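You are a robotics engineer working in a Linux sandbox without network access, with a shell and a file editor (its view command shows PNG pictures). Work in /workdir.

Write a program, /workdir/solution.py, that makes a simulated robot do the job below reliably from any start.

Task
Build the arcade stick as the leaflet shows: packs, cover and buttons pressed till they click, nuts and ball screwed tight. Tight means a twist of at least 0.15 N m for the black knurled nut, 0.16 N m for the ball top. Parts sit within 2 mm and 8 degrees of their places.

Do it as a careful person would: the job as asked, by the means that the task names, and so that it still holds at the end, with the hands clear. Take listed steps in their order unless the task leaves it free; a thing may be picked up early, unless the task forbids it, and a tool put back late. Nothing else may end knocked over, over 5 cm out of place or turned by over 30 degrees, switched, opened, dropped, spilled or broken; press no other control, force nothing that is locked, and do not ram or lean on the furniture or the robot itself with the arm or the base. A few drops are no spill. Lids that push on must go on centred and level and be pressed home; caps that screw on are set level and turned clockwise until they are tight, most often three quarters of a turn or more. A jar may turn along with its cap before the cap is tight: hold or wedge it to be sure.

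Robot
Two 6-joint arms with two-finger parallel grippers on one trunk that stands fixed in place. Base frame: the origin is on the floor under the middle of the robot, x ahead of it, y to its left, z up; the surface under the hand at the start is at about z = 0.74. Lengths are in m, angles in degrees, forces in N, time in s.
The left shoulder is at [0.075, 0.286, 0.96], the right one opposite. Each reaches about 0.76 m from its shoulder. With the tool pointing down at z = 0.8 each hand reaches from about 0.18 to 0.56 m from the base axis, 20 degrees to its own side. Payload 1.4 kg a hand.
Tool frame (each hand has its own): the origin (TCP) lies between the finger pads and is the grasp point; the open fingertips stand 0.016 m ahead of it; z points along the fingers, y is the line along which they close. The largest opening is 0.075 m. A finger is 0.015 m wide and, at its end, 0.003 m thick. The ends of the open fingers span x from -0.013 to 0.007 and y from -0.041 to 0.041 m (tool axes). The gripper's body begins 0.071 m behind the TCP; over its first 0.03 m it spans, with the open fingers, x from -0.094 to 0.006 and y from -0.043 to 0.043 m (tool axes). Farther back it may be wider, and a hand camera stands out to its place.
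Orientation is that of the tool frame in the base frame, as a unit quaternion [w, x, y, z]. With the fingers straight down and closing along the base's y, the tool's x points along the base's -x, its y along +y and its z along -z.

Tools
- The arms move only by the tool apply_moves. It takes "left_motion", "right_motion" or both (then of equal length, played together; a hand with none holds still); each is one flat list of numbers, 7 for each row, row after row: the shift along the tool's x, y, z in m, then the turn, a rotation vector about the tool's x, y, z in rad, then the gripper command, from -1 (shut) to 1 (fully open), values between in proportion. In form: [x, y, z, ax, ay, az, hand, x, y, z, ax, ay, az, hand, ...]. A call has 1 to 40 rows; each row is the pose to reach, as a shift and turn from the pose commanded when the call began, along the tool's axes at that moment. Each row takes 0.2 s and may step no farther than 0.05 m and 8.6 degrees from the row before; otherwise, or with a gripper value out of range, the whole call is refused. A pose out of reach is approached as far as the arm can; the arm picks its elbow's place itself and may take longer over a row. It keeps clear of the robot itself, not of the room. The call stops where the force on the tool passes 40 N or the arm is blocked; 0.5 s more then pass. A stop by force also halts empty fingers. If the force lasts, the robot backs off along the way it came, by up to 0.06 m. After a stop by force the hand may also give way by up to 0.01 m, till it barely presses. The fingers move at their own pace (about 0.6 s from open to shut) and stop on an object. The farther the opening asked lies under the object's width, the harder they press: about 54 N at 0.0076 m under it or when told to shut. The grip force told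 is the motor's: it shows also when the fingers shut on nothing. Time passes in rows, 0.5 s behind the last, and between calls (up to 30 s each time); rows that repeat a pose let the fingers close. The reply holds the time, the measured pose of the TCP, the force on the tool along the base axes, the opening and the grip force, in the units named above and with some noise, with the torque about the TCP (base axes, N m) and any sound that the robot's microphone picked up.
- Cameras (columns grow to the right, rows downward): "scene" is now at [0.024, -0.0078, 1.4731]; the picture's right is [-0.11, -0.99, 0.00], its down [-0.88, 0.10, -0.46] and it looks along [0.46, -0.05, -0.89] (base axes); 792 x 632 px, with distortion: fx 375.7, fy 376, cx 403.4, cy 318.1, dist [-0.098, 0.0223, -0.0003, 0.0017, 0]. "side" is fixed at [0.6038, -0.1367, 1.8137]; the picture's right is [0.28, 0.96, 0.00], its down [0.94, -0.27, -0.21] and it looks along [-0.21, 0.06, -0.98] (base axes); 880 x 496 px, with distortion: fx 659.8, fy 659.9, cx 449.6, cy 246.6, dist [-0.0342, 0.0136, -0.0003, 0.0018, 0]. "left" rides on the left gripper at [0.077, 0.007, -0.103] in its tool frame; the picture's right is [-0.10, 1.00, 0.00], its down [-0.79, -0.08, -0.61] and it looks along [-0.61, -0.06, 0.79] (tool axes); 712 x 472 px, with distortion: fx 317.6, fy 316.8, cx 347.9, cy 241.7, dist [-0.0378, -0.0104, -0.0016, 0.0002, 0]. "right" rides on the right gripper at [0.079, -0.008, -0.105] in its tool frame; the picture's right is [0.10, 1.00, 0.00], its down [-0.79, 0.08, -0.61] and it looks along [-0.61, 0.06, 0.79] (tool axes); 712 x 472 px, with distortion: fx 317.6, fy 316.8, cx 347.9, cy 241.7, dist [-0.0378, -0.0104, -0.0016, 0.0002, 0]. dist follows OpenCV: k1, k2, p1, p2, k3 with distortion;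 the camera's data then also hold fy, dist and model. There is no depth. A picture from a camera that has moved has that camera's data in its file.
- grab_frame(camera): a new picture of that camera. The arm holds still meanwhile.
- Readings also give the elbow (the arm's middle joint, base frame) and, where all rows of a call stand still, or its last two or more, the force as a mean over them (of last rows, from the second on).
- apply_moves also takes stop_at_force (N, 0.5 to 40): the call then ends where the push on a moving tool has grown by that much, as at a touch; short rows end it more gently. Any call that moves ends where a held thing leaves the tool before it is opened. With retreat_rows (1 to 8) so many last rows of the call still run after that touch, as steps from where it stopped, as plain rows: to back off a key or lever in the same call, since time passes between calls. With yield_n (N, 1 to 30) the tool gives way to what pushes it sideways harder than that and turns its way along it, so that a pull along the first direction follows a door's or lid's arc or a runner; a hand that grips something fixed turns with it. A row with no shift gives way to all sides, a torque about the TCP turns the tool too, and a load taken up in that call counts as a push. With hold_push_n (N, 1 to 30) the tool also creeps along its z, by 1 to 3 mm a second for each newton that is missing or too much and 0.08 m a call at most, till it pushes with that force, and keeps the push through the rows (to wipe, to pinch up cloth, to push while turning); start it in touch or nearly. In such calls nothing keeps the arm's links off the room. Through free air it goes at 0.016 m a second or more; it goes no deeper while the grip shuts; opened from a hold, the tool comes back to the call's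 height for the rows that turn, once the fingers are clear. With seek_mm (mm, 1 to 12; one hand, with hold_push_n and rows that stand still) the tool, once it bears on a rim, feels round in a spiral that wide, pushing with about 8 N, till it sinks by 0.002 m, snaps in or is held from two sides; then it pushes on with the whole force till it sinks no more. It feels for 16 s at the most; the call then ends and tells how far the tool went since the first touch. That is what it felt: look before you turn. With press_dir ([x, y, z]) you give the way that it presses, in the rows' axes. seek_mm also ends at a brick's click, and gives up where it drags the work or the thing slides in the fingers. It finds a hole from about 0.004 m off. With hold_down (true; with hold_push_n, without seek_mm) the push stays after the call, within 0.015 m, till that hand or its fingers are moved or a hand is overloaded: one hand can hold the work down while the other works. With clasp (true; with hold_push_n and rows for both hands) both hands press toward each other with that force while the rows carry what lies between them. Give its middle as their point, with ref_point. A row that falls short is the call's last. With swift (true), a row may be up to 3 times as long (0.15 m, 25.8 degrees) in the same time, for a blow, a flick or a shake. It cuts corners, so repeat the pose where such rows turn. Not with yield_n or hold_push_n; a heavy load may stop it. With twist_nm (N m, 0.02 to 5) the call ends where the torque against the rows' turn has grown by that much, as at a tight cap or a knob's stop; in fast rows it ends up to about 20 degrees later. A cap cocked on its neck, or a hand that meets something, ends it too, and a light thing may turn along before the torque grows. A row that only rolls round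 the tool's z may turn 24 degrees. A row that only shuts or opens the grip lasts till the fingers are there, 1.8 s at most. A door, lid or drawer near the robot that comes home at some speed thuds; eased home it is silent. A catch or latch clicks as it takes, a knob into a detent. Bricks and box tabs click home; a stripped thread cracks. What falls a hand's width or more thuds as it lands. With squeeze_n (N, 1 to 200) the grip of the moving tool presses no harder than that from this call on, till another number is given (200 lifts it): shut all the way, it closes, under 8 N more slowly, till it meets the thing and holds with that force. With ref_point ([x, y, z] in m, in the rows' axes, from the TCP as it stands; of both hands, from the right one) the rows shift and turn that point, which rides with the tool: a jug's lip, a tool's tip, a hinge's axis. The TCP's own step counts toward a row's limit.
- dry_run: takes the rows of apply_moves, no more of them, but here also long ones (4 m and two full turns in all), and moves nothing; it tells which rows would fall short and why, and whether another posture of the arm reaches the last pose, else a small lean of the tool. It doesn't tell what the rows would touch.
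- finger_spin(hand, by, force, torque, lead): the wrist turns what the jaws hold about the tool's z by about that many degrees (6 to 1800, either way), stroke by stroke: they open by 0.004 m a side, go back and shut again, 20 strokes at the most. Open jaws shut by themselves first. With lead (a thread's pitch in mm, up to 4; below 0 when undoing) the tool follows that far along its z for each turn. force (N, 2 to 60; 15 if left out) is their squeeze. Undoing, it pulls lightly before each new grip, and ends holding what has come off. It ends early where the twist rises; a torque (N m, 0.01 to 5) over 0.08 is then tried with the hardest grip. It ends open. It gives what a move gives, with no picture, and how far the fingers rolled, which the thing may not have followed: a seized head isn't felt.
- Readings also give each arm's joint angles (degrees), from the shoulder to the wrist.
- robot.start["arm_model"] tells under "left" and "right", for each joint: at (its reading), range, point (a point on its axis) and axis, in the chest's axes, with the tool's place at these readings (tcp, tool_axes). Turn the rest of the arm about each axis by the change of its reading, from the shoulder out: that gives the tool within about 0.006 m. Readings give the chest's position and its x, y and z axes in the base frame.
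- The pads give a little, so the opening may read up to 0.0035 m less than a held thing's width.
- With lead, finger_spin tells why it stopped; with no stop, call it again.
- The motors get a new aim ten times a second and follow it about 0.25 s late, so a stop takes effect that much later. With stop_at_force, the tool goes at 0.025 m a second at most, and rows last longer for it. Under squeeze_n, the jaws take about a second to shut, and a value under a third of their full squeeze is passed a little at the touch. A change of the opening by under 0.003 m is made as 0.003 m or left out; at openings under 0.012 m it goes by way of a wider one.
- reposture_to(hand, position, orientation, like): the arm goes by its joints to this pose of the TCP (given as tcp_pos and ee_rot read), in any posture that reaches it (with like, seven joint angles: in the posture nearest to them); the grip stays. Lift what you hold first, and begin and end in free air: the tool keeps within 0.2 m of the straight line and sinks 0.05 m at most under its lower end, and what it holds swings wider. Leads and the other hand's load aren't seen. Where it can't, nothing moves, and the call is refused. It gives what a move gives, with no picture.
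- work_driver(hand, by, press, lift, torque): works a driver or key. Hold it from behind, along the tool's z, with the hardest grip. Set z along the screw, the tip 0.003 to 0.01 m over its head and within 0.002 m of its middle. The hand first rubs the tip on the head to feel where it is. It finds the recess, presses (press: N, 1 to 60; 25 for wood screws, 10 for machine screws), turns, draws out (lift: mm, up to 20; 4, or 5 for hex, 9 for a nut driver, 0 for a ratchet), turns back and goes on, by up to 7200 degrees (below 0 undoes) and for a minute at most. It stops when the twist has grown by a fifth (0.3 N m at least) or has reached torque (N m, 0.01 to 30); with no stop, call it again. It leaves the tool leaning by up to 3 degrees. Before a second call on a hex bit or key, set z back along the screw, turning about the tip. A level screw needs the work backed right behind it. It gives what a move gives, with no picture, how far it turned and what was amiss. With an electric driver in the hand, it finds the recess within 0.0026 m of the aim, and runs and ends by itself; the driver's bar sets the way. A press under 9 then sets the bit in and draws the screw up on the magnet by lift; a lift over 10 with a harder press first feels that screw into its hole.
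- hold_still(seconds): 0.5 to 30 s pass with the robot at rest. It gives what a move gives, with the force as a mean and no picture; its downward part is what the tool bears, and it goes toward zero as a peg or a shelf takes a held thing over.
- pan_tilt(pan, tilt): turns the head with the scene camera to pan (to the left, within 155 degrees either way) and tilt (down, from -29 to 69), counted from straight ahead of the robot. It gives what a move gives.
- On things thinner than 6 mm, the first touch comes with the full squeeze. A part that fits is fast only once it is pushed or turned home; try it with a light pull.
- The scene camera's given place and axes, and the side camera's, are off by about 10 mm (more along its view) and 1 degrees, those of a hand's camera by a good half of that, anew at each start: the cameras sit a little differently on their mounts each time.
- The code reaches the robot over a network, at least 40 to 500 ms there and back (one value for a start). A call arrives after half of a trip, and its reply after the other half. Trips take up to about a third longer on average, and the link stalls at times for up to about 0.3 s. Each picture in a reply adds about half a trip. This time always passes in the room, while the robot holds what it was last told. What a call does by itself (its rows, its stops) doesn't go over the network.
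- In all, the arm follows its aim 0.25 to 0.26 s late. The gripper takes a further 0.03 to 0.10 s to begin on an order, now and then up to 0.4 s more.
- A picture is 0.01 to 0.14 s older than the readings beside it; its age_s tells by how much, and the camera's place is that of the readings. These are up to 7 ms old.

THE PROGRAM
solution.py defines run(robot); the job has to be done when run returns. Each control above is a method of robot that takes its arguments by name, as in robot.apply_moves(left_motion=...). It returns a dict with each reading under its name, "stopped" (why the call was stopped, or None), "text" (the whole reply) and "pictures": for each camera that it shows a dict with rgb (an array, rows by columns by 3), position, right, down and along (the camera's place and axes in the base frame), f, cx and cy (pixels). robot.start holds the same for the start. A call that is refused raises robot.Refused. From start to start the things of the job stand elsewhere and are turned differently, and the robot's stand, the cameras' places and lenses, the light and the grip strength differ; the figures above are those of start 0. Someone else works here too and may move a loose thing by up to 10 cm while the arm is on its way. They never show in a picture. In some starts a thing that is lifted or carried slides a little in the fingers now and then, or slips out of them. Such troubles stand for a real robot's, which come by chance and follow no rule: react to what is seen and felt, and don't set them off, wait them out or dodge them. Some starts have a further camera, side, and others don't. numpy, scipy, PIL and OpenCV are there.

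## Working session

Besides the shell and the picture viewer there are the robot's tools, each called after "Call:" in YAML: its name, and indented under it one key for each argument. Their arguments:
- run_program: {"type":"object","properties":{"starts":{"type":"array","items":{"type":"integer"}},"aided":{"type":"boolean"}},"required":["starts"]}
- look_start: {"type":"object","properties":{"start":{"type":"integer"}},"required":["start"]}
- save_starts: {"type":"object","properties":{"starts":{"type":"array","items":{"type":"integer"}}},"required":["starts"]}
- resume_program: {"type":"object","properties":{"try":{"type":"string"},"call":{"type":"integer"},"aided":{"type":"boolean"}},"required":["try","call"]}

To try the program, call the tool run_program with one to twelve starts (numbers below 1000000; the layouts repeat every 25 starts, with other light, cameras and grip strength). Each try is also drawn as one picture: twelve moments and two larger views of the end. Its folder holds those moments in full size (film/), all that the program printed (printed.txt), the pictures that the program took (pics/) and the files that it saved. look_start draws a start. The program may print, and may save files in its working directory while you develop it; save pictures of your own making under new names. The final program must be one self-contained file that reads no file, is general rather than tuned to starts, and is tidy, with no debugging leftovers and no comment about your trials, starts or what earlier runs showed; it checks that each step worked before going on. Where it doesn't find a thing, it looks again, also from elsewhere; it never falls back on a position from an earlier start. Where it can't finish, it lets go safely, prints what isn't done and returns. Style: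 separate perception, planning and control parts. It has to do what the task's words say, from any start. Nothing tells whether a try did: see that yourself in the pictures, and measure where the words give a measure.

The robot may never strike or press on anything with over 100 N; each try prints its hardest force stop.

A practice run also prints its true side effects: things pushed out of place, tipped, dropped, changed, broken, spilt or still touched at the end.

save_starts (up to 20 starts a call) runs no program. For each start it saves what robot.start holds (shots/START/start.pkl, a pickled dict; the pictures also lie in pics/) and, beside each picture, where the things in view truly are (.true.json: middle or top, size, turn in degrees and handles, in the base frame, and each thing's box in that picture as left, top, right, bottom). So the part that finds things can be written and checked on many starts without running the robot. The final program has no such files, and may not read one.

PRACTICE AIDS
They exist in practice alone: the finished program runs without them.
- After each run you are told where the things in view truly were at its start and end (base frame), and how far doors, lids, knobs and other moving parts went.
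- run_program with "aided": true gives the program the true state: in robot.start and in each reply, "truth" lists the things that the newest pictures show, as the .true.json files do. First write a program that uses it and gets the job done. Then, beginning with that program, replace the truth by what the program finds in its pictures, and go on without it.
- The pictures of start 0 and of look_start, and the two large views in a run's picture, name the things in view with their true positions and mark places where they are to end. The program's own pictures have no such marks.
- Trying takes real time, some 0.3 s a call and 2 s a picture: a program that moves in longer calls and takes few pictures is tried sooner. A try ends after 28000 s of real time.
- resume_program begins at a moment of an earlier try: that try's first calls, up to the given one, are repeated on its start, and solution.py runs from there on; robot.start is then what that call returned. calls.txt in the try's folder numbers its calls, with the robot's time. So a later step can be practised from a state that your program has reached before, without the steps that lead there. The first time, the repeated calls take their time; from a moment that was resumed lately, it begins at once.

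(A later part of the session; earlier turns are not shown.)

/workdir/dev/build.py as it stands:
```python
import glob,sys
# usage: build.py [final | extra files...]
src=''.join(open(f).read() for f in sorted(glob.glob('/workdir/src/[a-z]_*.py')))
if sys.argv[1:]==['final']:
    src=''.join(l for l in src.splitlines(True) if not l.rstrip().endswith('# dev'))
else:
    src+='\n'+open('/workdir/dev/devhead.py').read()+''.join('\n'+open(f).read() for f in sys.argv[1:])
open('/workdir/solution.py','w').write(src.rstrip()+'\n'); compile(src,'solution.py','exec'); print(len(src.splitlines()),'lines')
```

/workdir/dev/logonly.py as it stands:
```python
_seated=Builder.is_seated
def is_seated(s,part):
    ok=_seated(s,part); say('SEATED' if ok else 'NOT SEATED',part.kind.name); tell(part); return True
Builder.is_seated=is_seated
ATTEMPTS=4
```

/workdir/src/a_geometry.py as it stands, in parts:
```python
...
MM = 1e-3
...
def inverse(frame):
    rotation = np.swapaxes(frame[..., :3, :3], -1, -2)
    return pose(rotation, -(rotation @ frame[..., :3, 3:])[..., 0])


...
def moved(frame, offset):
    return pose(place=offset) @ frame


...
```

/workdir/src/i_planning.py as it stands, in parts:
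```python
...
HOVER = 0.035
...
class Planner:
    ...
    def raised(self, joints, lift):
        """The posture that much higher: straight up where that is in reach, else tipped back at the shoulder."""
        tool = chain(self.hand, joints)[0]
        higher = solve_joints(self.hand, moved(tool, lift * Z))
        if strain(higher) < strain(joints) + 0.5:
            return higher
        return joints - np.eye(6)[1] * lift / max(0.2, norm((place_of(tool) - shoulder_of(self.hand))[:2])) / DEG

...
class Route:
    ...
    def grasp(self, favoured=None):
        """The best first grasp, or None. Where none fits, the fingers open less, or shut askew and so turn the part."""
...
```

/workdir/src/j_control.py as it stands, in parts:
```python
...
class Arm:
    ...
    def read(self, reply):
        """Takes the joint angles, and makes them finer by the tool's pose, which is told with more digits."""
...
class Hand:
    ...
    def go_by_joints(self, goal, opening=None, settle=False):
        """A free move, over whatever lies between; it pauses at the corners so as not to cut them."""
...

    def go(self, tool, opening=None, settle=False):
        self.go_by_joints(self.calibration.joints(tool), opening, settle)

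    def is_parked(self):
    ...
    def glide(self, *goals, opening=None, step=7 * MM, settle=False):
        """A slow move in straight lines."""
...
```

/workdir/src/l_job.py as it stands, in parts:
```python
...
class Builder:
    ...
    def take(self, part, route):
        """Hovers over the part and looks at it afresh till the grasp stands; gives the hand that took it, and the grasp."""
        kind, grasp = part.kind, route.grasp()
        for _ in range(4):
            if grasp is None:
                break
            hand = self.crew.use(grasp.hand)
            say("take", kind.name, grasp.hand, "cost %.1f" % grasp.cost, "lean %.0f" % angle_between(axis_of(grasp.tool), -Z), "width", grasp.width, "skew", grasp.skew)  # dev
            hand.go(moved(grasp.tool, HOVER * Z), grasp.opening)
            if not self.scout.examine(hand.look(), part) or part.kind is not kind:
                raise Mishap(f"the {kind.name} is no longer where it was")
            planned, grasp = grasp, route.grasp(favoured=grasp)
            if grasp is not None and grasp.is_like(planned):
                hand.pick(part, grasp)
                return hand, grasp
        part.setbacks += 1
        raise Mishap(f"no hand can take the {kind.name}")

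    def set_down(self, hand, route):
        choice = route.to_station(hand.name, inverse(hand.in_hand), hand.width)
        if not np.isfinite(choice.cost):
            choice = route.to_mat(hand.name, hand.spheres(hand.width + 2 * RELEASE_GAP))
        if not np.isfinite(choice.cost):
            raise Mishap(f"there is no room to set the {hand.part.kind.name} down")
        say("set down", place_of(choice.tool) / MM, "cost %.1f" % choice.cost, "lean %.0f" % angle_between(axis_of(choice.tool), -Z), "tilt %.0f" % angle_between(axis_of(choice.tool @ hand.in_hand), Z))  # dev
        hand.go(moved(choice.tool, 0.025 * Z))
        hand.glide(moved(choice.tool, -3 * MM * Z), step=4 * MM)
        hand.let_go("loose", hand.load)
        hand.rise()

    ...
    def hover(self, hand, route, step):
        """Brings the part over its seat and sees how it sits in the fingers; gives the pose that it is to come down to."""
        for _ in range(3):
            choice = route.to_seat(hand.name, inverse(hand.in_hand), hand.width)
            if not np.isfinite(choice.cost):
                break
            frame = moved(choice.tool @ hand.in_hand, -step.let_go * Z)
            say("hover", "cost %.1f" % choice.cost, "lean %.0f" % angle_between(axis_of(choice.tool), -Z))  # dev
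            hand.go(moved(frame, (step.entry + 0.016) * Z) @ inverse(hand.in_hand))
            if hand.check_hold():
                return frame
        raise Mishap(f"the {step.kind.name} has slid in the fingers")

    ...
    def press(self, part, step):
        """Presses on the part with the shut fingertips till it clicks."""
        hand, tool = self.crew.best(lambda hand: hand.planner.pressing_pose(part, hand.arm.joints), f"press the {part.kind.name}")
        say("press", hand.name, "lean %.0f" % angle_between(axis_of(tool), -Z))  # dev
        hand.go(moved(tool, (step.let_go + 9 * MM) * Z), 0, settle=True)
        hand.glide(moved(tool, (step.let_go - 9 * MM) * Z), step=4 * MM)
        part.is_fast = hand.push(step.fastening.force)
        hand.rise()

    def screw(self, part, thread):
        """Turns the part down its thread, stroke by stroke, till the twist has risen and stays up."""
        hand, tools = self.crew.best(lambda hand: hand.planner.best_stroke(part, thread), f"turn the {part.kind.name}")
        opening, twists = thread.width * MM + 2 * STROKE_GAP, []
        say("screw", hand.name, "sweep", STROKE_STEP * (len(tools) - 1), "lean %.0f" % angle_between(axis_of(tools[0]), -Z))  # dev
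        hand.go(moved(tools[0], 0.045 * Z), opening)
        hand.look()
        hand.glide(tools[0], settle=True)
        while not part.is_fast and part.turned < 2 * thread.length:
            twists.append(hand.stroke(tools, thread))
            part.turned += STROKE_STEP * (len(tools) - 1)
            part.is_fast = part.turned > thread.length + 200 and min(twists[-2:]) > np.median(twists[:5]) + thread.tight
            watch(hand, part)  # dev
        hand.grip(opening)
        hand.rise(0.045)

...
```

```bash
cd /workdir && python3 - <<'E'
import re
def sub(f,a,b,n=1):
    s=open(f).read(); assert s.count(a)>=1,(f,a); open(f,'w').write(s.replace(a,b))
sub('src/j_control.py','''    def go(self, tool, opening=None, settle=False):
        self.go_by_joints(self.calibration.joints(tool), opening, settle)
''','''    def go(self, tool, opening=None, over=0.0, settle=False):
        """A free move to a pose, or to that high over it."""
        joints = self.calibration.joints(tool)
        self.go_by_joints(self.planner.raised(joints, over) if over else joints, opening, settle)
''')
sub('src/l_job.py','hand.go(moved(grasp.tool, HOVER * Z), grasp.opening)','hand.go(grasp.tool, grasp.opening, over=HOVER)')
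sub('src/l_job.py','hand.go(moved(choice.tool, 0.025 * Z))','hand.go(choice.tool, over=0.025)')
sub('src/l_job.py','hand.go(moved(frame, (step.entry + 0.016) * Z) @ inverse(hand.in_hand))','hand.go(choice.tool, over=step.entry - step.let_go + 0.016)')
sub('src/l_job.py','hand.go(moved(tool, (step.let_go + 9 * MM) * Z), 0, settle=True)','hand.go(tool, 0, over=step.let_go + 9 * MM, settle=True)')
sub('src/l_job.py','hand.go(moved(tools[0], 0.045 * Z), opening)','hand.go(tools[0], opening, over=0.045)')
sub('src/l_job.py','hand.glide(tools[0], settle=True)','hand.glide(moved(tools[0], 0.025 * Z), tools[0], settle=True)')
E
python3 dev/build.py dev/logonly.py; (python3 dev/fake.py 8 > /tmp/f8 2>&1 & python3 dev/fake.py 12 > /tmp/f12 2>&1; wait); cat /tmp/f8 /tmp/f12; cat src/h_parts.py
```

```text
2398 lines
431 1227s END cpu 13
The arcade stick is built.
346 1071s END cpu 15
The arcade stick is built.
# ======================================================================================================================
# Perception: the parts
# ======================================================================================================================

CELL, RING = 2 * MM, 4 * MM
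PLAINLY_THERE, STILL_THERE = 0.85, 0.65
HUES = dict(red=(5, 2.3), orange=(36, 2.2), yellow=(55, 2.2), green=(130, 1.35), blue=(-144, 1.3), purple=(-86, 0.65))
HUE_CIRCLE = np.exp(2j * np.pi * np.arange(3) / 3) * np.sqrt(2 / 3)


def likeness(colour, departure):
    """How well departures from the bare surface's colour (as logarithms) suit a part of this colour, from 0 to 1."""
    brightness, chroma = departure.mean(-1), departure @ HUE_CIRCLE
    if colour in HUES:
        hue, strength = HUES[colour]
        off_hue = np.angle(chroma * np.exp(-1j * hue * DEG), deg=True)
        return np.clip(2.5 * abs(chroma) / strength - 0.5, 0, 1) * np.exp(-(off_hue / 15) ** 4)
    shade = dict(white=brightness / 0.5, black=-brightness / 1.6 - 0.15, grey=brightness / 0.3)[colour]
    return np.clip(shade, 0, 1) * np.clip(2 - abs(chroma) / 0.25, 0, 1)


def blurred(image, weights, width):
    """A weighted mean over a neighbourhood that is `width` cells wide."""
    weights = weights.astype(np.float32)[..., None]
    stack = np.dstack([image.reshape(weights.shape[:2] + (-1,)) * weights, weights]).astype(np.float32)
    coarse = max(1, int(width / 2))
    small = cv2.GaussianBlur(cv2.resize(stack, None, fx=1 / coarse, fy=1 / coarse, interpolation=cv2.INTER_AREA), (0, 0), width / coarse)
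    stack = cv2.resize(small, stack.shape[1::-1])
    return (stack[..., :-1] / (stack[..., -1:] + 1e-4)).reshape(image.shape)


class Overview:
    """A picture as seen from above: how each cell of the bench departs from the colour of the bare surface there."""

    def __init__(self, world, picture):
        self.world, self.picture = world, picture
        xs, ys = (np.arange(low - 0.03, high + 0.03, CELL) for low, high in TABLE_AREA.T)
        cells = grid(xs, ys, [0.0]).reshape(len(xs), len(ys), 3)
        case, mat, table = (inside_by(area, cells) for area in (CASE_AREA, MAT_AREA, TABLE_AREA))
        self.corner = cells[0, 0].copy()
        cells[case < 0, 2] = MAT_TOP - CASE_TOP
        self.places = carry(world.case, cells)
        self.pixels = picture.project(self.places)
        uprights = [carry(thing.frame, piece.corners) for thing in world.uprights for piece in thing.shape.pieces]
        marks = [carry(world.case, level(outline, 0)) for outline in CASE_HOLES + CASE_RAILS + [CASE_STRIPE]]
        self.shown = np.where(case < 0, picture.is_free(self.pixels, picture.without(uprights, 1)),
                              picture.is_free(self.pixels, picture.without(uprights[1:], 1)))
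        self.plain = self.shown & ((case < 0) | picture.is_free(self.pixels, picture.without(marks, 2)))
        self.plain &= (abs(case) > 3 * MM) & (abs(mat + 1 * MM) > 3 * MM) & (table > 3 * MM)
        colours = np.log(sample(picture.light, self.pixels) + DARK_NOISE)
        self.ground = np.zeros_like(colours)
        for surface in (case > 0, (case <= 0) & (mat > 0), mat <= 0):
            bare = self.plain & surface
            if bare.any():
                usual = np.median(colours[bare], 0)
                ground = usual
                for tolerance in (1.0, 0.6, 0.35):
                    ground = usual + blurred(colours - usual, bare & (norm(colours - ground) < tolerance), 14)
                self.ground[surface] = ground[surface]
        self.departure = colours - self.ground

    def usable(self, kind):
        return (self.shown if kind.colour in HUES else self.plain).astype(np.uint8)

    def spots(self, kind, free, count):
        """The pixels and places at which the bench looks most like this kind of part."""
        usable = self.usable(kind) & self.picture.is_free(self.pixels, free)
        like, width = likeness(kind.colour, self.departure), 0.6 * np.ptp(kind.shape.corners, axis=0)[:2].min() / 2 / CELL
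        response = blurred(like * usable, 0.4 + 0.6 * usable, width) - 0.8 * blurred(like, usable, 3 * width)
        peaks = np.argwhere((response >= cv2.dilate(response, np.ones((7, 7)))) & (response > 0.06))
        found = []
        for place in self.places[tuple(peaks[np.argsort(-response[tuple(peaks.T)])].T)]:
            if len(found) < count and all(norm(place - other) > 1.3 * kind.shape.radius for other in found):
                found.append(place)
        return found


def oddness(frame):
    return np.interp(frame[2, 2], (-0.8, -0.5, 0.98, 1), (0.08, 0.04, 0.04, 0))


class Patch:
    """A finer look at an overview round one spot, for matching silhouettes against the colour of a kind of part."""

    def __init__(self, overview, kind, free, spot, reach):
        self.world, self.picture, self.kind, self.spot = overview.world, overview.picture, kind, spot
        self.cell = 1 * MM if kind.shape.radius < 0.04 else 2 * MM
        self.half = int((1.5 * kind.shape.radius + reach + 2 * RING) / self.cell)
        self.reach, steps = int(reach / self.cell), np.arange(-self.half, self.half + 1) * self.cell
        places = spot + grid(steps, steps, [0.0]).reshape(len(steps), len(steps), 3)
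        pixels, cells = self.picture.project(places), ((self.world.on_bench(places) - overview.corner) / CELL)[..., 1::-1]
        departure = np.log(sample(self.picture.light, pixels) + DARK_NOISE) - sample(overview.ground, cells, cv2.INTER_NEAREST)
        self.usable = (self.picture.is_free(pixels, free) & self.picture.is_free(cells, overview.usable(kind))).astype(np.float32)
        self.like = np.max([likeness(colour, departure) for colour in (kind.colour, kind.label) if colour], 0).astype(np.float32) * self.usable

    def flattened(self, points):
        """Where the lines of sight through points meet the level of the spot."""
        eye = self.picture.eye
        return eye + (points - eye) * ((self.spot[2] - eye[2]) / (points[..., 2:] - eye[2]))

    def lifted(self, place, z):
        eye = self.picture.eye
        return eye + (place - eye) * (z - eye[2]) / (place[2] - eye[2])

    def scores(self, frame, reach):
        """By how much the colour suits the part better inside its silhouette than round it, for each shift."""
        half = self.half - reach
        inside = np.zeros((2 * half + 1,) * 2, np.uint8)
        for piece in self.kind.shape.pieces:
            cells = (self.flattened(carry(frame, piece.corners)) - self.spot)[:, 1::-1] / self.cell + half
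            middle = cells.mean(0)
            outline = cv2.convexHull(np.round((cells - 0.4 * unit(cells - middle)) * 16).astype(np.int32))
            cv2.fillConvexPoly(inside, outline, 1, shift=4)
        ring = cv2.dilate(inside, cv2.getStructuringElement(cv2.MORPH_ELLIPSE, (2 * int(RING / self.cell) + 1,) * 2)) - inside
        means = [cv2.matchTemplate(self.like, mask, cv2.TM_CCORR)
                 / np.maximum(cv2.matchTemplate(self.usable, mask, cv2.TM_CCORR), least * mask.sum() + 1)
                 for mask, least in ((inside.astype(np.float32), 0.75), (ring.astype(np.float32), 0.4))]
        return means[0] - means[1]

    def match(self, attitude):
        """The best score of the part in this attitude, and its pose."""
        height = self.world.resting(self.kind, attitude, self.spot)[2, 3]
        scores = self.scores(pose(attitude[:3, :3], self.lifted(self.spot, height)), self.reach)
        place = self.spot + np.r_[np.subtract(np.unravel_index(scores.argmax(), scores.shape), self.reach), 0] * self.cell
        height = self.world.resting(self.kind, attitude, self.lifted(place, height))[2, 3]
        return scores.max(), pose(attitude[:3, :3], self.lifted(place, height))

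    def score(self, frame):
        middle = self.reach
        offset = (self.flattened(place_of(frame)) - self.spot) / self.cell
        row, column = np.clip(np.round(offset[:2]), -middle, middle).astype(int)
        return self.scores(moved(frame, self.lifted(self.spot - np.array([row, column, 0]) * self.cell, frame[2, 3])
                                 - self.lifted(self.spot, frame[2, 3])), middle)[middle + row, middle + column]

    def matches(self):
        """Scores and poses, best first."""
        attitudes = likely_attitudes(self.world, self.kind, self.lifted(self.spot, self.spot[2] + 5 * MM))
        found = [(score - oddness(frame), frame) for score, frame in map(self.match, attitudes)]
        return sorted(found, key=lambda item: -item[0])


def levelled(kind, frame):
    """The attitude in which the part can rest that is nearest to the given one."""
    up, ups = frame[2, :3], (np.array(kind.rests)[:, None] @ kind.spins)[..., 2, :3].reshape(-1, 3)
    nearest = ups[(ups @ up).argmax()]
    if kind.is_round:
        nearest = np.r_[unit(up[:2] + 1e-9) * norm(nearest[:2]), nearest[2]]
    return pose((swing_onto(swing(frame, nearest), Z) @ frame)[:3, :3], place_of(frame))


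def likely_attitudes(world, kind, point):
    """The ways in which a part may lie at a point; at the mat's edge it may lean outward."""
    yaws = turn(Z, np.arange(0, 360, 15))
    groups = [yaws[:round(kind.period / 15) if abs(rest[2, 2]) > 0.99 else 24] @ rest for rest in kind.rests]
    if world.at_mat_edge(kind, point) and kind.shape.radius < 0.04:
        local = world.on_bench(point)
        insides = np.r_[local[:2] - MAT_AREA[0], MAT_AREA[1] - local[:2]]
        hinge = swing(world.case, np.array([-Y, X, Y, -X])[insides.argmin()])
        groups += [turn(hinge, tilt) @ groups[0] for tilt in ((15, 30, 45) if kind.is_round else (18,))]
    return np.concatenate(groups[:1] if kind is BALL else groups)


def centred(kind, picture, free, frame, reach):
    """The pose, at the same height, at which the part's edges lie best on those of the picture."""
    score, shifted = best_shift(kind.shape, picture, free, frame, reach / picture.pixel_size(place_of(frame)))
    return score, pose(frame[:3, :3], picture.on_level(picture.project(place_of(shifted)), frame[2, 3])[0])


def refine_resting(world, kind, frame, views, reaches=(5, 3, 2, 2)):
    """Fits a loose part. It lies flat unless the pictures say otherwise."""
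    flat = world.resting(kind, levelled(kind, frame), place_of(frame))
    if kind is BALL:
        return fit_pose(kind.shape, views, frame, belief((10, 10, 2), 0.01), reaches=reaches)
    fit = fit_pose(kind.shape, views, flat, belief((10, 10, 0.4), (1, 1, 25)), reaches=reaches)
    leaning = fit_pose(kind.shape, views, frame, belief((10, 10, 3), (15, 15, 25)), reaches=reaches)
    return leaning if leaning.evidence > fit.evidence + 0.06 else fit


def distinct(kind, scored, count):
    """The best-scoring poses that differ in attitude."""
    chosen = []
    for _, frame in sorted(scored, key=lambda item: -item[0]):
        if len(chosen) < count and all(kind.turn_between(frame, other) > 18 for other in chosen):
            chosen.append(frame)
    return chosen


def recognise(overview, part, kinds, views, reach):
    """What lies near the part's supposed place: how plainly the newest view shows it, its kind, and its pose."""
    world, (picture, free), found = overview.world, views[-1], []
    spot = picture.on_level(picture.project(place_of(part.frame)), world.floor(place_of(part.frame)))[0]
    for kind in kinds:
        patch, drafts = Patch(overview, kind, free, spot, reach), []
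        matches = patch.matches()
        matches = [(score + (frame[2, 2] > 0.999 and kind.is_round), frame) for score, frame in matches]
        best = sorted(score for score, _ in matches)[-2:][0]
        for frame in distinct(kind, [match for match in matches if match[0] > best - 0.25], 32):
            _, frame = centred(kind, picture, free, frame, 3 * MM if best > 0.45 else reach)
            fit = fit_pose(kind.shape, views, frame, belief((10, 10, 3), (12, 12, 20)), reaches=(6, 3, 2))
            drafts.append((fit.evidence + patch.score(fit.frame), fit.frame))
        for frame in distinct(kind, drafts, 3) + [part.frame] * (kind is part.kind and len(views) > 1):
            fit = refine_resting(world, kind, frame, views)
            silhouette = patch.score(fit.frame)
            found.append((fit.evidence + silhouette - oddness(fit.frame), silhouette, kind, fit.frame))
    _, silhouette, kind, frame = max(found, key=lambda item: item[0])
    return silhouette + fit_pose(kind.shape, views[-1:], frame, belief(1, 1), reaches=(3, 2)).evidence, kind, frame


def identify(overview, part):
    """Brings a loose part up to date from a close view; tells whether it is there."""
    world, picture = overview.world, overview.picture
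    views = part.views[-2:] + [(picture, picture.without(world.hulls(but=part, unchecked=False)))]
    score, kind, frame = recognise(overview, part, world.lookalikes(part.kind), views, (8 if part.views else 20) * MM)
    say("identify", part.kind.name, "->", kind.name, "views", len(views), "score %.2f" % score, "tilt %.0f" % angle_between(axis_of(frame), Z), "slant %.0f" % angle_between(picture.eye - place_of(frame), Z), offset_of(frame, part.frame)[:3] / MM, place_of(frame) / MM)  # dev
    note("fit", number=picture.number, kind=kind.name, frame=frame, score=score, views=len(views), before=part.frame, was=part.kind.name)  # dev
    if score < (STILL_THERE if part.views else PLAINLY_THERE):
        if not part.views:
            return False
        part.views = []
        return identify(overview, part)
    if kind is BALL and part.kind is BALL:
        frame = pose(part.frame[:3, :3], place_of(frame))
    part.kind, part.frame, part.views, part.support = kind, frame, views, score
    for other in world.parts_at(place_of(frame)):
        if other.state == "loose" and not other.views:
            world.parts.remove(other)
    if kind is BALL:
        find_bore(part, *views[-1], 2 * MM)
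    return True


def shows_well(picture, part, target):
    """Whether a close view of one part is also good for another."""
    place = place_of(part.frame)
    return (gap(part.frame, target.frame)[0] < 0.12 and angle_between(picture.eye - place, Z) < 50
            and picture.is_free(picture.project(place + 0.02 * np.c_[circle(8), np.zeros(8)])).all())


def find_parts(world, picture, wanted, least_score):
    """Looks for the wanted kinds of part, plainest first, wherever no part is known to be; adds them to the world."""
    overview = Overview(world, picture)
    for kinds in SEARCH_ORDER:
        missing = [kind for kind in wanted if kind in kinds]
        if not missing:
            continue
        free = picture.without(world.hulls(), 1)
        spots = overview.spots(missing[0], free, len(missing) + 4)
        best = {kind: [Patch(overview, kind, free, spot, 5 * MM + kind.shape.radius ** 2 / 0.11).matches()[0] for spot in spots]
                for kind in set(missing)}
        note("candidates", best={kind.name: value for kind, value in best.items()})  # dev
        scores = np.array([[-1 if world.is_blank(kind, place_of(frame)) else score for score, frame in best[kind]]
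                           for kind in missing])
        for row, column in zip(*linear_sum_assignment(-scores)):
            frame = best[missing[row]][column][1]
            if scores[row, column] > least_score and not world.parts_at(place_of(frame)):
                world.parts.append(Part(missing[row], frame, support=scores[row, column]))


def find_bore(part, picture, free, reach):
    """Turns the ball's frame to where its bore shows, or else to where it may yet be; tells whether it shows."""
    _, frame = best_shift(BALL.shape, picture, free, part.frame, reach / picture.pixel_size(place_of(part.frame)))
    frame = fit_pose(BALL.shape, [(picture, free)], frame, belief(5, 0.01)).frame
    directions = spread_directions(4000)
    first = unit(np.cross(directions, [0.48, 0.6, 0.64]))
    rings = directions[:, None] + np.multiply.outer([0.1, 0.28], circle(8) @ np.stack([first, np.cross(directions, first)], 1))
    pixels = picture.project(carry(frame, BALL_RADIUS * MM * unit(rings)))
    inside, outside = np.log(sample(picture.light, pixels) + DARK_NOISE)
    shown = angle_between(swing(frame, directions), picture.eye - place_of(frame)) < 60
    shown &= picture.is_free(pixels[1], free).all(-1) & (np.median(outside[..., 0] - outside[..., 1], -1) > 0.8)
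    darkness = shown * (np.quantile(outside[..., 0], 0.25, axis=-1) - inside[..., 0].mean(-1))
    seen, bore_at = darkness.max() > 0.45, -Z
    if seen:
        bore_at = unit(np.maximum(darkness - 0.6 * darkness.max(), 0) @ directions)
        part.unseen = directions[angle_between(directions, bore_at) < 10]
    else:
        for candidates in (part.unseen, spread_directions(500)):
            part.unseen = candidates[~shown[(candidates @ directions.T).argmax(1)]]
            if len(part.unseen) > 5:
                break
        if shown[0]:
            crowds = (part.unseen @ part.unseen.T > np.cos(25 * DEG)).sum(1)
            bore_at = part.unseen[(crowds * (3 - part.unseen[:, 2])).argmax()]
    rotation = swing_onto(-Z, bore_at)
    say("bore", seen, "%.2f" % darkness.max(), "shown", shown.sum(), "turned %.0f" % angle_between(-Z, bore_at), "tilt %.0f" % angle_between(swing(part.frame, bore_at), -Z), offset_of(frame, part.frame)[:3] / MM)  # dev
    note("bore", number=picture.number, frame=frame @ rotation, seen=seen, darkness=darkness.max())  # dev
    part.frame, part.unseen = part.frame @ rotation, part.unseen @ rotation[:3, :3]
    return seen


def fit_held(picture, kind, in_hand):
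    """The pose in the tool's frame of a part between the fingers, where it may have slid or swung a little."""
    tool, found = picture.tool, []
    prior = belief((2, 0.4, 2), (1, 0.01 if kind is BALL else 3, 1), tool)
    for slide, swung in [(0, 0), (5, 0), *itertools.product((0, 4), () if kind is BALL else (-20, -10, 10, 20))]:
        frame = tool @ shift(z=slide * MM) @ about(0.7 * FINGERTIP * Z, turn(Y, swung)) @ in_hand
        fit = fit_pose(kind.shape, [(picture, picture.free)], frame, prior, reaches=(6, 4, 3, 2, 2))
        found.append((fit.evidence - 0.08 * bool(slide or swung), fit))
    evidence, fit = max(found, key=lambda item: item[0])
    say("held", kind.name, "evidence %.2f (%.2f)" % (evidence, found[0][0]), "support %.2f" % fit.support, fit.count, offset_of(inverse(tool) @ fit.frame, in_hand) / PU)  # dev
    note("held", number=picture.number, kind=kind.name, frame=fit.frame, before=tool @ in_hand, evidence=evidence)  # dev
    return inverse(tool) @ fit.frame


def height_on_seat(picture, part):
    """How far a mounted part shows above its seat; NaN if it doesn't show there."""
    fits = [fit_pose(part.kind.shape, [(picture, picture.free)], moved(part.frame, lift * Z), belief((0.7, 0.7, 3), 1.5))
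            for lift in (0, 5 * MM)]
    fit = max(fits, key=lambda fit: fit.evidence)
    say("seated", part.kind.name, "evidence %.2f" % fit.evidence, "support %.2f" % fit.support, fit.count, offset_of(fit.frame, part.frame) / PU)  # dev
    note("seated", number=picture.number, kind=part.kind.name, frame=fit.frame, before=part.frame, evidence=fit.evidence)  # dev
    return offset_of(fit.frame, part.frame)[2] if fit.evidence > 0.3 else np.nan
```

Call:
run_program:
  starts: [350,351,352,353,354,355,356,357,358,359,360,361]
  aided: true

```text
start 350: the program ran to its end; ended at 5383 s after 2297 calls; force stops 0; side effects: none; picture: runs/014_start350/film.png
truly, at the start (base frame, m): lever unit middle [0.445, 0.125, 0.782], turned -90.0 degrees; shaft sleeve middle [0.262, -0.114, 0.762], turned 94.0 degrees; dust washer middle [0.335, 0.165, 0.758], turned -90.0 degrees; battery pack middle [0.45, 0.285, 0.756], turned 158.0 degrees; encoder module middle [0.491, 0.185, 0.757], turned 19.0 degrees; bay cover middle [0.27, 0.19, 0.755], turned -90.0 degrees; black knurled nut middle [0.296, -0.308, 0.755], turned 8.0 degrees; black knurled nut middle [0.264, 0.102, 0.755], turned -106.0 degrees; ball top middle [0.313, 0.333, 0.757], turned 159.0 degrees; small white button middle [0.407, -0.457, 0.762], turned -88.0 degrees; small orange button middle [0.228, -0.199, 0.762], turned 93.0 degrees; small white button middle [0.254, -0.441, 0.762], turned 30.0 degrees; large red button middle [0.468, -0.351, 0.762], turned 3.0 degrees; large yellow button middle [0.313, -0.438, 0.762], turned 146.0 degrees; large green button middle [0.404, -0.359, 0.762], turned 173.0 degrees; large blue button middle [0.246, -0.343, 0.762], turned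 140.0 degrees
truly, at the end (base frame, m): lever unit middle [0.383, 0.006, 0.806], turned -77.0 degrees; shaft sleeve middle [0.372, -0.01, 0.807], turned 7.0 degrees; dust washer middle [0.263, -0.007, 0.749], turned 104.0 degrees; battery pack middle [0.468, 0.037, 0.798], turned -77.0 degrees; encoder module middle [0.481, -0.016, 0.799], turned -77.0 degrees; bay cover middle [0.474, 0.012, 0.804], turned -77.0 degrees; black knurled nut middle [0.255, 0.03, 0.755], turned 128.0 degrees; black knurled nut middle [0.424, 0.016, 0.807], turned -155.0 degrees; ball top middle [0.429, 0.189, 0.765], turned 13.0 degrees; small white button middle [0.264, 0.058, 0.762], turned -42.0 degrees; small orange button middle [0.264, -0.074, 0.762], turned 85.0 degrees; small white button middle [0.442, -0.422, 0.762], turned 34.0 degrees; large red button middle [0.468, -0.35, 0.762], turned 3.0 degrees; large yellow button middle [0.316, -0.437, 0.762], turned 146.0 degrees; large green button middle [0.396, -0.358, 0.762], turned -178.0 degrees; large blue button middle [0.249, -0.342, 0.762], turned 140.0 degrees
ped: stopped in row 14 (left hand): the held thing left the tool; the commanded pose is now the measured one
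mishap: the left arm was stopped: stopped in row 15 (left hand): the held thing left the tool; the commanded pose is now the measured one
mishap: the fingers missed the knurled nut
mishap: the knurled nut is no longer where it was
mishap: the fingers missed the knurled nut
mishap: no hand can take the dust washer
mishap: the dust washer did not go in
mishap: the fingers missed the dust washer
mishap: the dust washer did not go in
mishap: the ball top did not go in
mishap: the right arm was stopped: stopped in row 8 (right hand): the held thing left the tool; the commanded pose is now the measured one
mishap: the white button did not go in
mishap: the white button did not go in
mishap: the white button has slid in the fingers
mishap: the white button did not go in
mishap: the orange button did not go in
mishap: the orange button has slid in the fingers
mishap: the orange button did not go in
mishap: the orange button did not go in
mishap: the white button did not go in
mishap: the white button did not go in
mishap: the white button did not go in
mishap: the white button did not go in
mishap: the red button did not go in
mishap: the red button did not go in
mishap: the red button did not go in
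mishap: the red button did not go in
mishap: the yellow button did not go in
mishap: the yellow button did not go in
mishap: the yellow button did not go in
mishap: the yellow button did not go in
mishap: the green button did not go in
mishap: no hand can take the green button
mishap: the green button has slid in the fingers
mishap: the green button did not go in
mishap: the blue button did not go in
mishap: the blue button has slid in the fingers
mishap: the blue button did not go in
mishap: the blue button did not go in
mishap: no hand can take the green button
mishap: the green button did not go in
mishap: no hand can take the green button
mishap: the green button did not go in
mishap: the blue button did not go in
mishap: the blue button did not go in
mishap: the blue button did not go in
mishap: the blue button did not go in
mishap: the red button did not go in
mishap: the red button did not go in
mishap: the red button did not go in
mishap: the red button did not go in
mishap: the yellow button did not go in
mishap: the yellow button did not go in
mishap: the yellow button did not go in
mishap: no hand can take the yellow button
The arcade stick is built.

start 351: the program ran to its end; ended at 1703 s after 749 calls; force stops 0; side effects: none; picture: runs/014_start351/film.png
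truly, at the start (base frame, m): lever unit middle [0.445, 0.325, 0.782], turned -90.0 degrees; shaft sleeve middle [0.387, 0.47, 0.762], turned 24.0 degrees; dust washer middle [0.335, 0.365, 0.758], turned -90.0 degrees; battery pack middle [0.49, 0.437, 0.757], turned -67.0 degrees; encoder module middle [0.397, 0.42, 0.757], turned -90.0 degrees; bay cover middle [0.24, 0.344, 0.755], turned 84.0 degrees; black knurled nut middle [0.253, 0.159, 0.755], turned 8.0 degrees; black knurled nut middle [0.341, 0.319, 0.755], turned 83.0 degrees; ball top middle [0.246, 0.448, 0.765], turned -73.0 degrees; small white button middle [0.375, -0.229, 0.762], turned -137.0 degrees; small orange button middle [0.261, -0.24, 0.762], turned 95.0 degrees; small white button middle [0.441, -0.152, 0.762], turned 134.0 degrees; large red button middle [0.254, 0.052, 0.762], turned 18.0 degrees; large yellow button middle [0.454, -0.083, 0.762], turned 158.0 degrees; large green button middle [0.254, -0.028, 0.762], turned 153.0 degrees; large blue button middle [0.316, -0.235, 0.762], turned -15.0 degrees
truly, at the end (base frame, m): lever unit middle [0.371, 0.204, 0.806], turned -90.0 degrees; shaft sleeve middle [0.371, 0.203, 0.815], turned -27.0 degrees; dust washer middle [0.372, 0.203, 0.802], turned -88.0 degrees; battery pack middle [0.461, 0.215, 0.799], turned -90.0 degrees; encoder module middle [0.462, 0.16, 0.799], turned -90.0 degrees; bay cover middle [0.462, 0.189, 0.805], turned -90.0 degrees; black knurled nut middle [0.329, 0.203, 0.808], turned -41.0 degrees; black knurled nut middle [0.413, 0.203, 0.808], turned 19.0 degrees; ball top middle [0.371, 0.204, 0.85], turned -72.0 degrees; small white button middle [0.463, -0.007, 0.792], turned -21.0 degrees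; small orange button middle [0.463, 0.03, 0.792], turned -116.0 degrees; small white button middle [0.463, 0.067, 0.792], turned -3.0 degrees; large red button middle [0.396, 0.103, 0.792], turned 17.0 degrees; large yellow button middle [0.411, 0.066, 0.792], turned 88.0 degrees; large green button middle [0.358, 0.103, 0.792], turned -152.0 degrees; large blue button middle [0.405, -0.008, 0.792], turned 52.0 degrees
mishap: the left arm was stopped: stopped in row 34 (left hand): the held thing left the tool; the commanded pose is now the measured one
mishap: the left arm was stopped: stopped in row 33 (left hand): the held thing left the tool; the commanded pose is now the measured one
mishap: the left arm was stopped: stopped in row 17 (left hand): the held thing left the tool; the commanded pose is now the measured one
mishap: the left arm was stopped: stopped in row 17 (left hand): the held thing left the tool; the commanded pose is now the measured one
mishap: the shaft sleeve did not go in
mishap: the left arm was stopped: stopped in row 32 (left hand): the held thing left the tool; the commanded pose is now the measured one
mishap: the left arm was stopped: stopped in row 15 (left hand): the held thing left the tool; the commanded pose is now the measured one
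mishap: the left arm was stopped: stopped in row 20 (left hand): the held thing left the tool; the commanded pose is now the measured one
mishap: the left arm was stopped: stopped in row 20 (left hand): the held thing left the tool; the commanded pose is now the measured one
mishap: the orange button did not go in
The arcade stick is built.

start 352: the program ran to its end; ended at 3297 s after 1429 calls; force stops 0; side effects: none; picture: runs/014_start352/film.png
truly, at the start (base frame, m): lever unit middle [0.541, 0.333, 0.782], turned -60.0 degrees; shaft sleeve middle [0.435, 0.305, 0.762], turned -90.0 degrees; dust washer middle [0.435, 0.365, 0.758], turned -90.0 degrees; battery pack middle [0.557, 0.488, 0.755], turned -171.0 degrees; encoder module middle [0.497, 0.42, 0.757], turned -90.0 degrees; bay cover middle [0.339, 0.256, 0.755], turned -98.0 degrees; black knurled nut middle [0.316, -0.162, 0.748], turned -172.0 degrees; black knurled nut middle [0.353, -0.001, 0.755], turned 166.0 degrees; ball top middle [0.471, 0.565, 0.758], turned 55.0 degrees; small white button middle [0.371, -0.116, 0.762], turned -123.0 degrees; small orange button middle [0.578, -0.139, 0.762], turned 142.0 degrees; small white button middle [0.493, -0.14, 0.762], turned -71.0 degrees; large red button middle [0.436, -0.274, 0.758], turned 143.0 degrees; large yellow button middle [0.454, -0.209, 0.762], turned -137.0 degrees; large green button middle [0.637, -0.193, 0.758], turned 64.0 degrees; large blue button middle [0.364, -0.198, 0.762], turned 143.0 degrees
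truly, at the end (base frame, m): lever unit middle [0.472, 0.202, 0.806], turned -89.0 degrees; shaft sleeve middle [0.473, 0.202, 0.815], turned 19.0 degrees; dust washer middle [0.473, 0.202, 0.802], turned -70.0 degrees; battery pack middle [0.563, 0.213, 0.799], turned -90.0 degrees; encoder module middle [0.563, 0.158, 0.799], turned -90.0 degrees; bay cover middle [0.339, 0.256, 0.755], turned -97.0 degrees; black knurled nut middle [0.515, 0.202, 0.808], turned -88.0 degrees; black knurled nut middle [0.431, 0.202, 0.808], turned 176.0 degrees; ball top middle [0.472, 0.202, 0.85], turned -147.0 degrees; small white button middle [0.35, 0.079, 0.762], turned 143.0 degrees; small orange button middle [0.563, 0.028, 0.792], turned 167.0 degrees; small white button middle [0.353, 0.016, 0.762], turned -41.0 degrees; large red button middle [0.473, 0.028, 0.792], turned -78.0 degrees; large yellow button middle [0.467, -0.009, 0.792], turned -26.0 degrees; large green button middle [0.459, 0.102, 0.792], turned 135.0 degrees; large blue button middle [0.473, 0.065, 0.792], turned -132.0 degrees
mishap: no bay cover was found
mishap: no bay cover was found
mishap: no bay cover was found
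mishap: the bay cover is no longer where it was
mishap: no hand can take the knurled nut
mishap: no hand can take the knurled nut
mishap: the left arm was stopped: stopped in row 29 (left hand): the held thing left the tool; the commanded pose is now the measured one
mishap: the left arm was stopped: stopped in row 13 (left hand): the held thing left the tool; the commanded pose is now the measured one
mishap: the left arm was stopped: stopped in row 14 (left hand): the held thing left the tool; the commanded pose is now the measured one
mishap: the left arm was stopped: stopped in row 13 (left hand): the held thing left the tool; the commanded pose is now the measured one
mishap: the white button has slid in the fingers
mishap: no hand can take the white button
mishap: the white button has slid in the fingers
mishap: no hand can take the white button
mishap: the white button has slid in the fingers
mishap: the white button has slid in the fingers
mishap: no hand can take the white button
mishap: no hand can take the white button
mishap: no hand can take the yellow button
mishap: no hand can take the green button
The arcade stick is built.

start 353: the program ran to its end; ended at 1930 s after 821 calls; force stops 0; side effects: none; picture: runs/014_start353/film.png
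truly, at the start (base frame, m): lever unit middle [0.545, 0.125, 0.782], turned -90.0 degrees; shaft sleeve middle [0.454, 0.1, 0.762], turned 141.0 degrees; dust washer middle [0.435, 0.165, 0.758], turned -90.0 degrees; battery pack middle [0.493, 0.288, 0.755], turned -72.0 degrees; encoder module middle [0.497, 0.22, 0.757], turned -90.0 degrees; bay cover middle [0.357, 0.261, 0.755], turned -68.0 degrees; black knurled nut middle [0.359, 0.108, 0.755], turned 127.0 degrees; black knurled nut middle [0.335, -0.092, 0.755], turned -118.0 degrees; ball top middle [0.331, 0.158, 0.765], turned 105.0 degrees; small white button middle [0.381, -0.418, 0.762], turned -110.0 degrees; small orange button middle [0.427, -0.321, 0.762], turned 161.0 degrees; small white button middle [0.375, -0.194, 0.762], turned 8.0 degrees; large red button middle [0.448, -0.432, 0.762], turned 121.0 degrees; large yellow button middle [0.662, -0.407, 0.756], turned 92.0 degrees; large green button middle [0.488, -0.314, 0.762], turned -85.0 degrees; large blue button middle [0.508, -0.412, 0.762], turned -10.0 degrees
truly, at the end (base frame, m): lever unit middle [0.473, 0.003, 0.806], turned -90.0 degrees; shaft sleeve middle [0.474, 0.003, 0.815], turned 150.0 degrees; dust washer middle [0.474, 0.002, 0.802], turned 91.0 degrees; battery pack middle [0.563, 0.014, 0.799], turned -91.0 degrees; encoder module middle [0.563, -0.041, 0.8], turned -91.0 degrees; bay cover middle [0.357, 0.261, 0.755], turned -68.0 degrees; black knurled nut middle [0.538, 0.028, 0.805], turned 94.0 degrees; black knurled nut middle [0.431, 0.002, 0.808], turned -20.0 degrees; ball top middle [0.473, 0.003, 0.85], turned 120.0 degrees; small white button middle [0.563, -0.208, 0.792], turned -132.0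 degrees; small orange button middle [0.563, -0.171, 0.792], turned 117.0 degrees; small white button middle [0.563, -0.134, 0.792], turned 174.0 degrees; large red button middle [0.473, -0.172, 0.792], turned -118.0 degrees; large yellow button middle [0.467, -0.209, 0.792], turned -83.0 degrees; large green button middle [0.511, -0.172, 0.792], turned 23.0 degrees; large blue button middle [0.505, -0.209, 0.792], turned 97.0 degrees
mishap: the encoder is no longer where it was
mishap: the bay cover is no longer where it was
mishap: the bay cover is no longer where it was
mishap: no bay cover was found
mishap: the bay cover is no longer where it was
mishap: the green button did not go in
mishap: the fingers missed the yellow button
The arcade stick is built.

start 354: the program ran to its end; ended at 6827 s after 3187 calls; force stops 1, the hardest at 40 N; side effects: stick button1 on the floor; picture: runs/014_start354/film.png
truly, at the start (base frame, m): lever unit middle [0.545, 0.125, 0.782], turned -90.0 degrees; shaft sleeve middle [0.536, 0.269, 0.762], turned 93.0 degrees; dust washer middle [0.435, 0.165, 0.758], turned -90.0 degrees; battery pack middle [0.576, 0.229, 0.757], turned 1.0 degrees; encoder module middle [0.483, 0.278, 0.757], turned -92.0 degrees; bay cover middle [0.37, 0.19, 0.755], turned -90.0 degrees; black knurled nut middle [0.326, -0.057, 0.755], turned -20.0 degrees; black knurled nut middle [0.454, 0.107, 0.755], turned 112.0 degrees; ball top middle [0.433, 0.235, 0.765], turned -90.0 degrees; small white button middle [0.389, -0.291, 0.762], turned 37.0 degrees; small orange button middle [0.327, -0.288, 0.762], turned -147.0 degrees; small white button middle [0.496, -0.437, 0.762], turned 159.0 degrees; large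 red button middle [0.493, -0.36, 0.762], turned 138.0 degrees; large yellow button middle [0.659, -0.436, 0.756], turned -82.0 degrees; large green button middle [0.35, -0.453, 0.762], turned -20.0 degrees; large blue button middle [0.408, -0.445, 0.762], turned 171.0 degrees
truly, at the end (base frame, m): lever unit middle [0.499, -0.004, 0.806], turned 86.0 degrees; shaft sleeve middle [0.499, -0.004, 0.815], turned -27.0 degrees; dust washer middle [0.499, -0.005, 0.802], turned 97.0 degrees; battery pack middle [0.589, 0.0, 0.799], turned -94.0 degrees; encoder module middle [0.585, -0.055, 0.799], turned -94.0 degrees; bay cover middle [0.587, -0.026, 0.805], turned -94.0 degrees; black knurled nut middle [0.457, -0.002, 0.808], turned 108.0 degrees; black knurled nut middle [0.558, 0.033, 0.809], turned -98.0 degrees; ball top middle [0.499, -0.004, 0.851], turned -102.0 degrees; small white button middle [0.35, -0.001, 0.762], turned 19.0 degrees; small orange button middle [0.436, -0.301, 0.762], turned 172.0 degrees; small white button middle [0.349, -0.062, 0.762], turned -167.0 degrees; large red button middle [0.354, 0.065, 0.762], turned -88.0 degrees; large yellow button middle [-0.321, 0.609, 0.016], turned 96.0 degrees; large green button middle [0.351, -0.452, 0.762], turned -20.0 degrees; large blue button middle [0.437, -0.429, 0.762], turned -65.0 degrees
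s
mishap: the knurled nut did not go in
mishap: the knurled nut did not go in
mishap: the fingers missed the knurled nut
mishap: the left arm was stopped: stopped in row 38 (left hand): the held thing left the tool; the commanded pose is now the measured one
mishap: the shaft sleeve did not go in
mishap: the shaft sleeve did not go in
mishap: the shaft sleeve did not go in
mishap: the white button has slid in the fingers
mishap: the white button could not be turned the right way
mishap: the white button could not be turned the right way
mishap: the white button could not be turned the right way
mishap: the orange button did not go in
mishap: the orange button did not go in
mishap: the orange button did not go in
mishap: the orange button did not go in
mishap: the white button could not be turned the right way
mishap: the white button could not be turned the right way
mishap: the white button could not be turned the right way
mishap: no hand can take the white button
mishap: the red button has slid in the fingers
mishap: no hand can take the red button
mishap: no hand can take the red button
mishap: no hand can take the red button
mishap: the yellow button could not be turned the right way
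mishap: no hand can take the yellow button
mishap: the left arm was stopped: stopped in row 13 (left hand): the held thing left the tool; the commanded pose is now the measured one
mishap: the yellow button could not be turned the right way
mishap: the green button did not go in
mishap: the green button has slid in the fingers
mishap: the green button could not be turned the right way
mishap: the green button did not go in
mishap: no hand can take the blue button
mishap: no hand can take the blue button
mishap: no hand can take the blue button
mishap: no hand can take the blue button
mishap: the green button did not go in
mishap: the green button did not go in
mishap: the green button did not go in
mishap: the green button did not go in
mishap: no hand can take the blue button
mishap: no hand can take the blue button
mishap: no hand can take the blue button
mishap: no hand can take the blue button
mishap: the red button did not go in
mishap: the red button did not go in
mishap: the red button did not go in
mishap: the red button did not go in
mishap: the yellow button could not be turned the right way
mishap: the yellow button could not be turned the right way
mishap: no hand can take the yellow button
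mishap: no hand can take the yellow button
The arcade stick is built.

start 355: the program ran to its end; ended at 5490 s after 2412 calls; force stops 0; side effects: none; picture: runs/014_start355/film.png
truly, at the start (base frame, m): lever unit middle [0.445, 0.275, 0.782], turned -90.0 degrees; shaft sleeve middle [0.254, 0.209, 0.762], turned 48.0 degrees; dust washer middle [0.335, 0.315, 0.758], turned -90.0 degrees; battery pack middle [0.485, 0.368, 0.757], turned -55.0 degrees; encoder module middle [0.379, 0.422, 0.757], turned -65.0 degrees; bay cover middle [0.27, 0.34, 0.755], turned -90.0 degrees; black knurled nut middle [0.245, 0.438, 0.748], turned -127.0 degrees; black knurled nut middle [0.234, 0.017, 0.755], turned 108.0 degrees; ball top middle [0.283, 0.51, 0.757], turned 63.0 degrees; small white button middle [0.246, -0.074, 0.762], turned 69.0 degrees; small orange button middle [0.328, -0.245, 0.762], turned 15.0 degrees; small white button middle [0.327, -0.197, 0.762], turned 135.0 degrees; large red button middle [0.28, -0.343, 0.756], turned -28.0 degrees; large yellow button middle [0.226, -0.146, 0.762], turned 86.0 degrees; large green button middle [0.283, -0.137, 0.762], turned -93.0 degrees; large blue button middle [0.276, -0.232, 0.762], turned -87.0 degrees
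truly, at the end (base frame, m): lever unit middle [0.374, 0.162, 0.806], turned -75.0 degrees; shaft sleeve middle [0.381, 0.151, 0.815], turned 75.0 degrees; dust washer middle [0.262, -0.001, 0.749], turned 139.0 degrees; battery pack middle [0.459, 0.196, 0.799], turned -75.0 degrees; encoder module middle [0.473, 0.143, 0.799], turned -75.0 degrees; bay cover middle [0.466, 0.171, 0.805], turned 105.0 degrees; black knurled nut middle [0.334, 0.15, 0.808], turned 7.0 degrees; black knurled nut middle [0.415, 0.172, 0.808], turned 61.0 degrees; ball top middle [0.255, 0.072, 0.765], turned -33.0 degrees; small white button middle [0.242, -0.078, 0.762], turned 67.0 degrees; small orange button middle [0.321, -0.124, 0.762], turned 25.0 degrees; small white button middle [0.272, -0.051, 0.762], turned -114.0 degrees; large red button middle [0.28, -0.343, 0.756], turned -28.0 degrees; large yellow button middle [0.36, -0.123, 0.762], turned -49.0 degrees; large green button middle [0.262, -0.133, 0.762], turned -149.0 degrees; large blue button middle [0.42, -0.124, 0.762], turned -148.0 degrees

mishap: the left arm was stopped: stopped in row 15 (left hand): the held thing left the tool; the commanded pose is now the measured one
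mishap: the left arm was stopped: stopped in row 14 (left hand): the held thing left the tool; the commanded pose is now the measured one
mishap: the left arm was stopped: stopped in row 18 (left hand): the held thing left the tool; the commanded pose is now the measured one
mishap: the shaft sleeve has slid in the fingers
mishap: the dust washer did not go in
mishap: the dust washer did not go in
mishap: no hand can take the dust washer
mishap: the fingers missed the dust washer
mishap: the ball top did not go in
mishap: the ball top did not go in
mishap: the ball top did not go in
mishap: the ball top did not go in
mishap: the white button did not go in
mishap: the white button did not go in
mishap: the white button did not go in
mishap: the white button did not go in
mishap: the orange button did not go in
mishap: the orange button did not go in
mishap: the orange button did not go in
mishap: the orange button did not go in
mishap: the white button did not go in
mishap: the white button did not go in
mishap: the white button did not go in
mishap: the white button did not go in
mishap: the red button did not go in
mishap: the red button did not go in
mishap: the red button did not go in
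mishap: the red button did not go in
mishap: the yellow button did not go in
mishap: the yellow button did not go in
mishap: the yellow button did not go in
mishap: the yellow button did not go in
mishap: the green button did not go in
mishap: the green button did not go in
mishap: the green button did not go in
mishap: the fingers missed the green button
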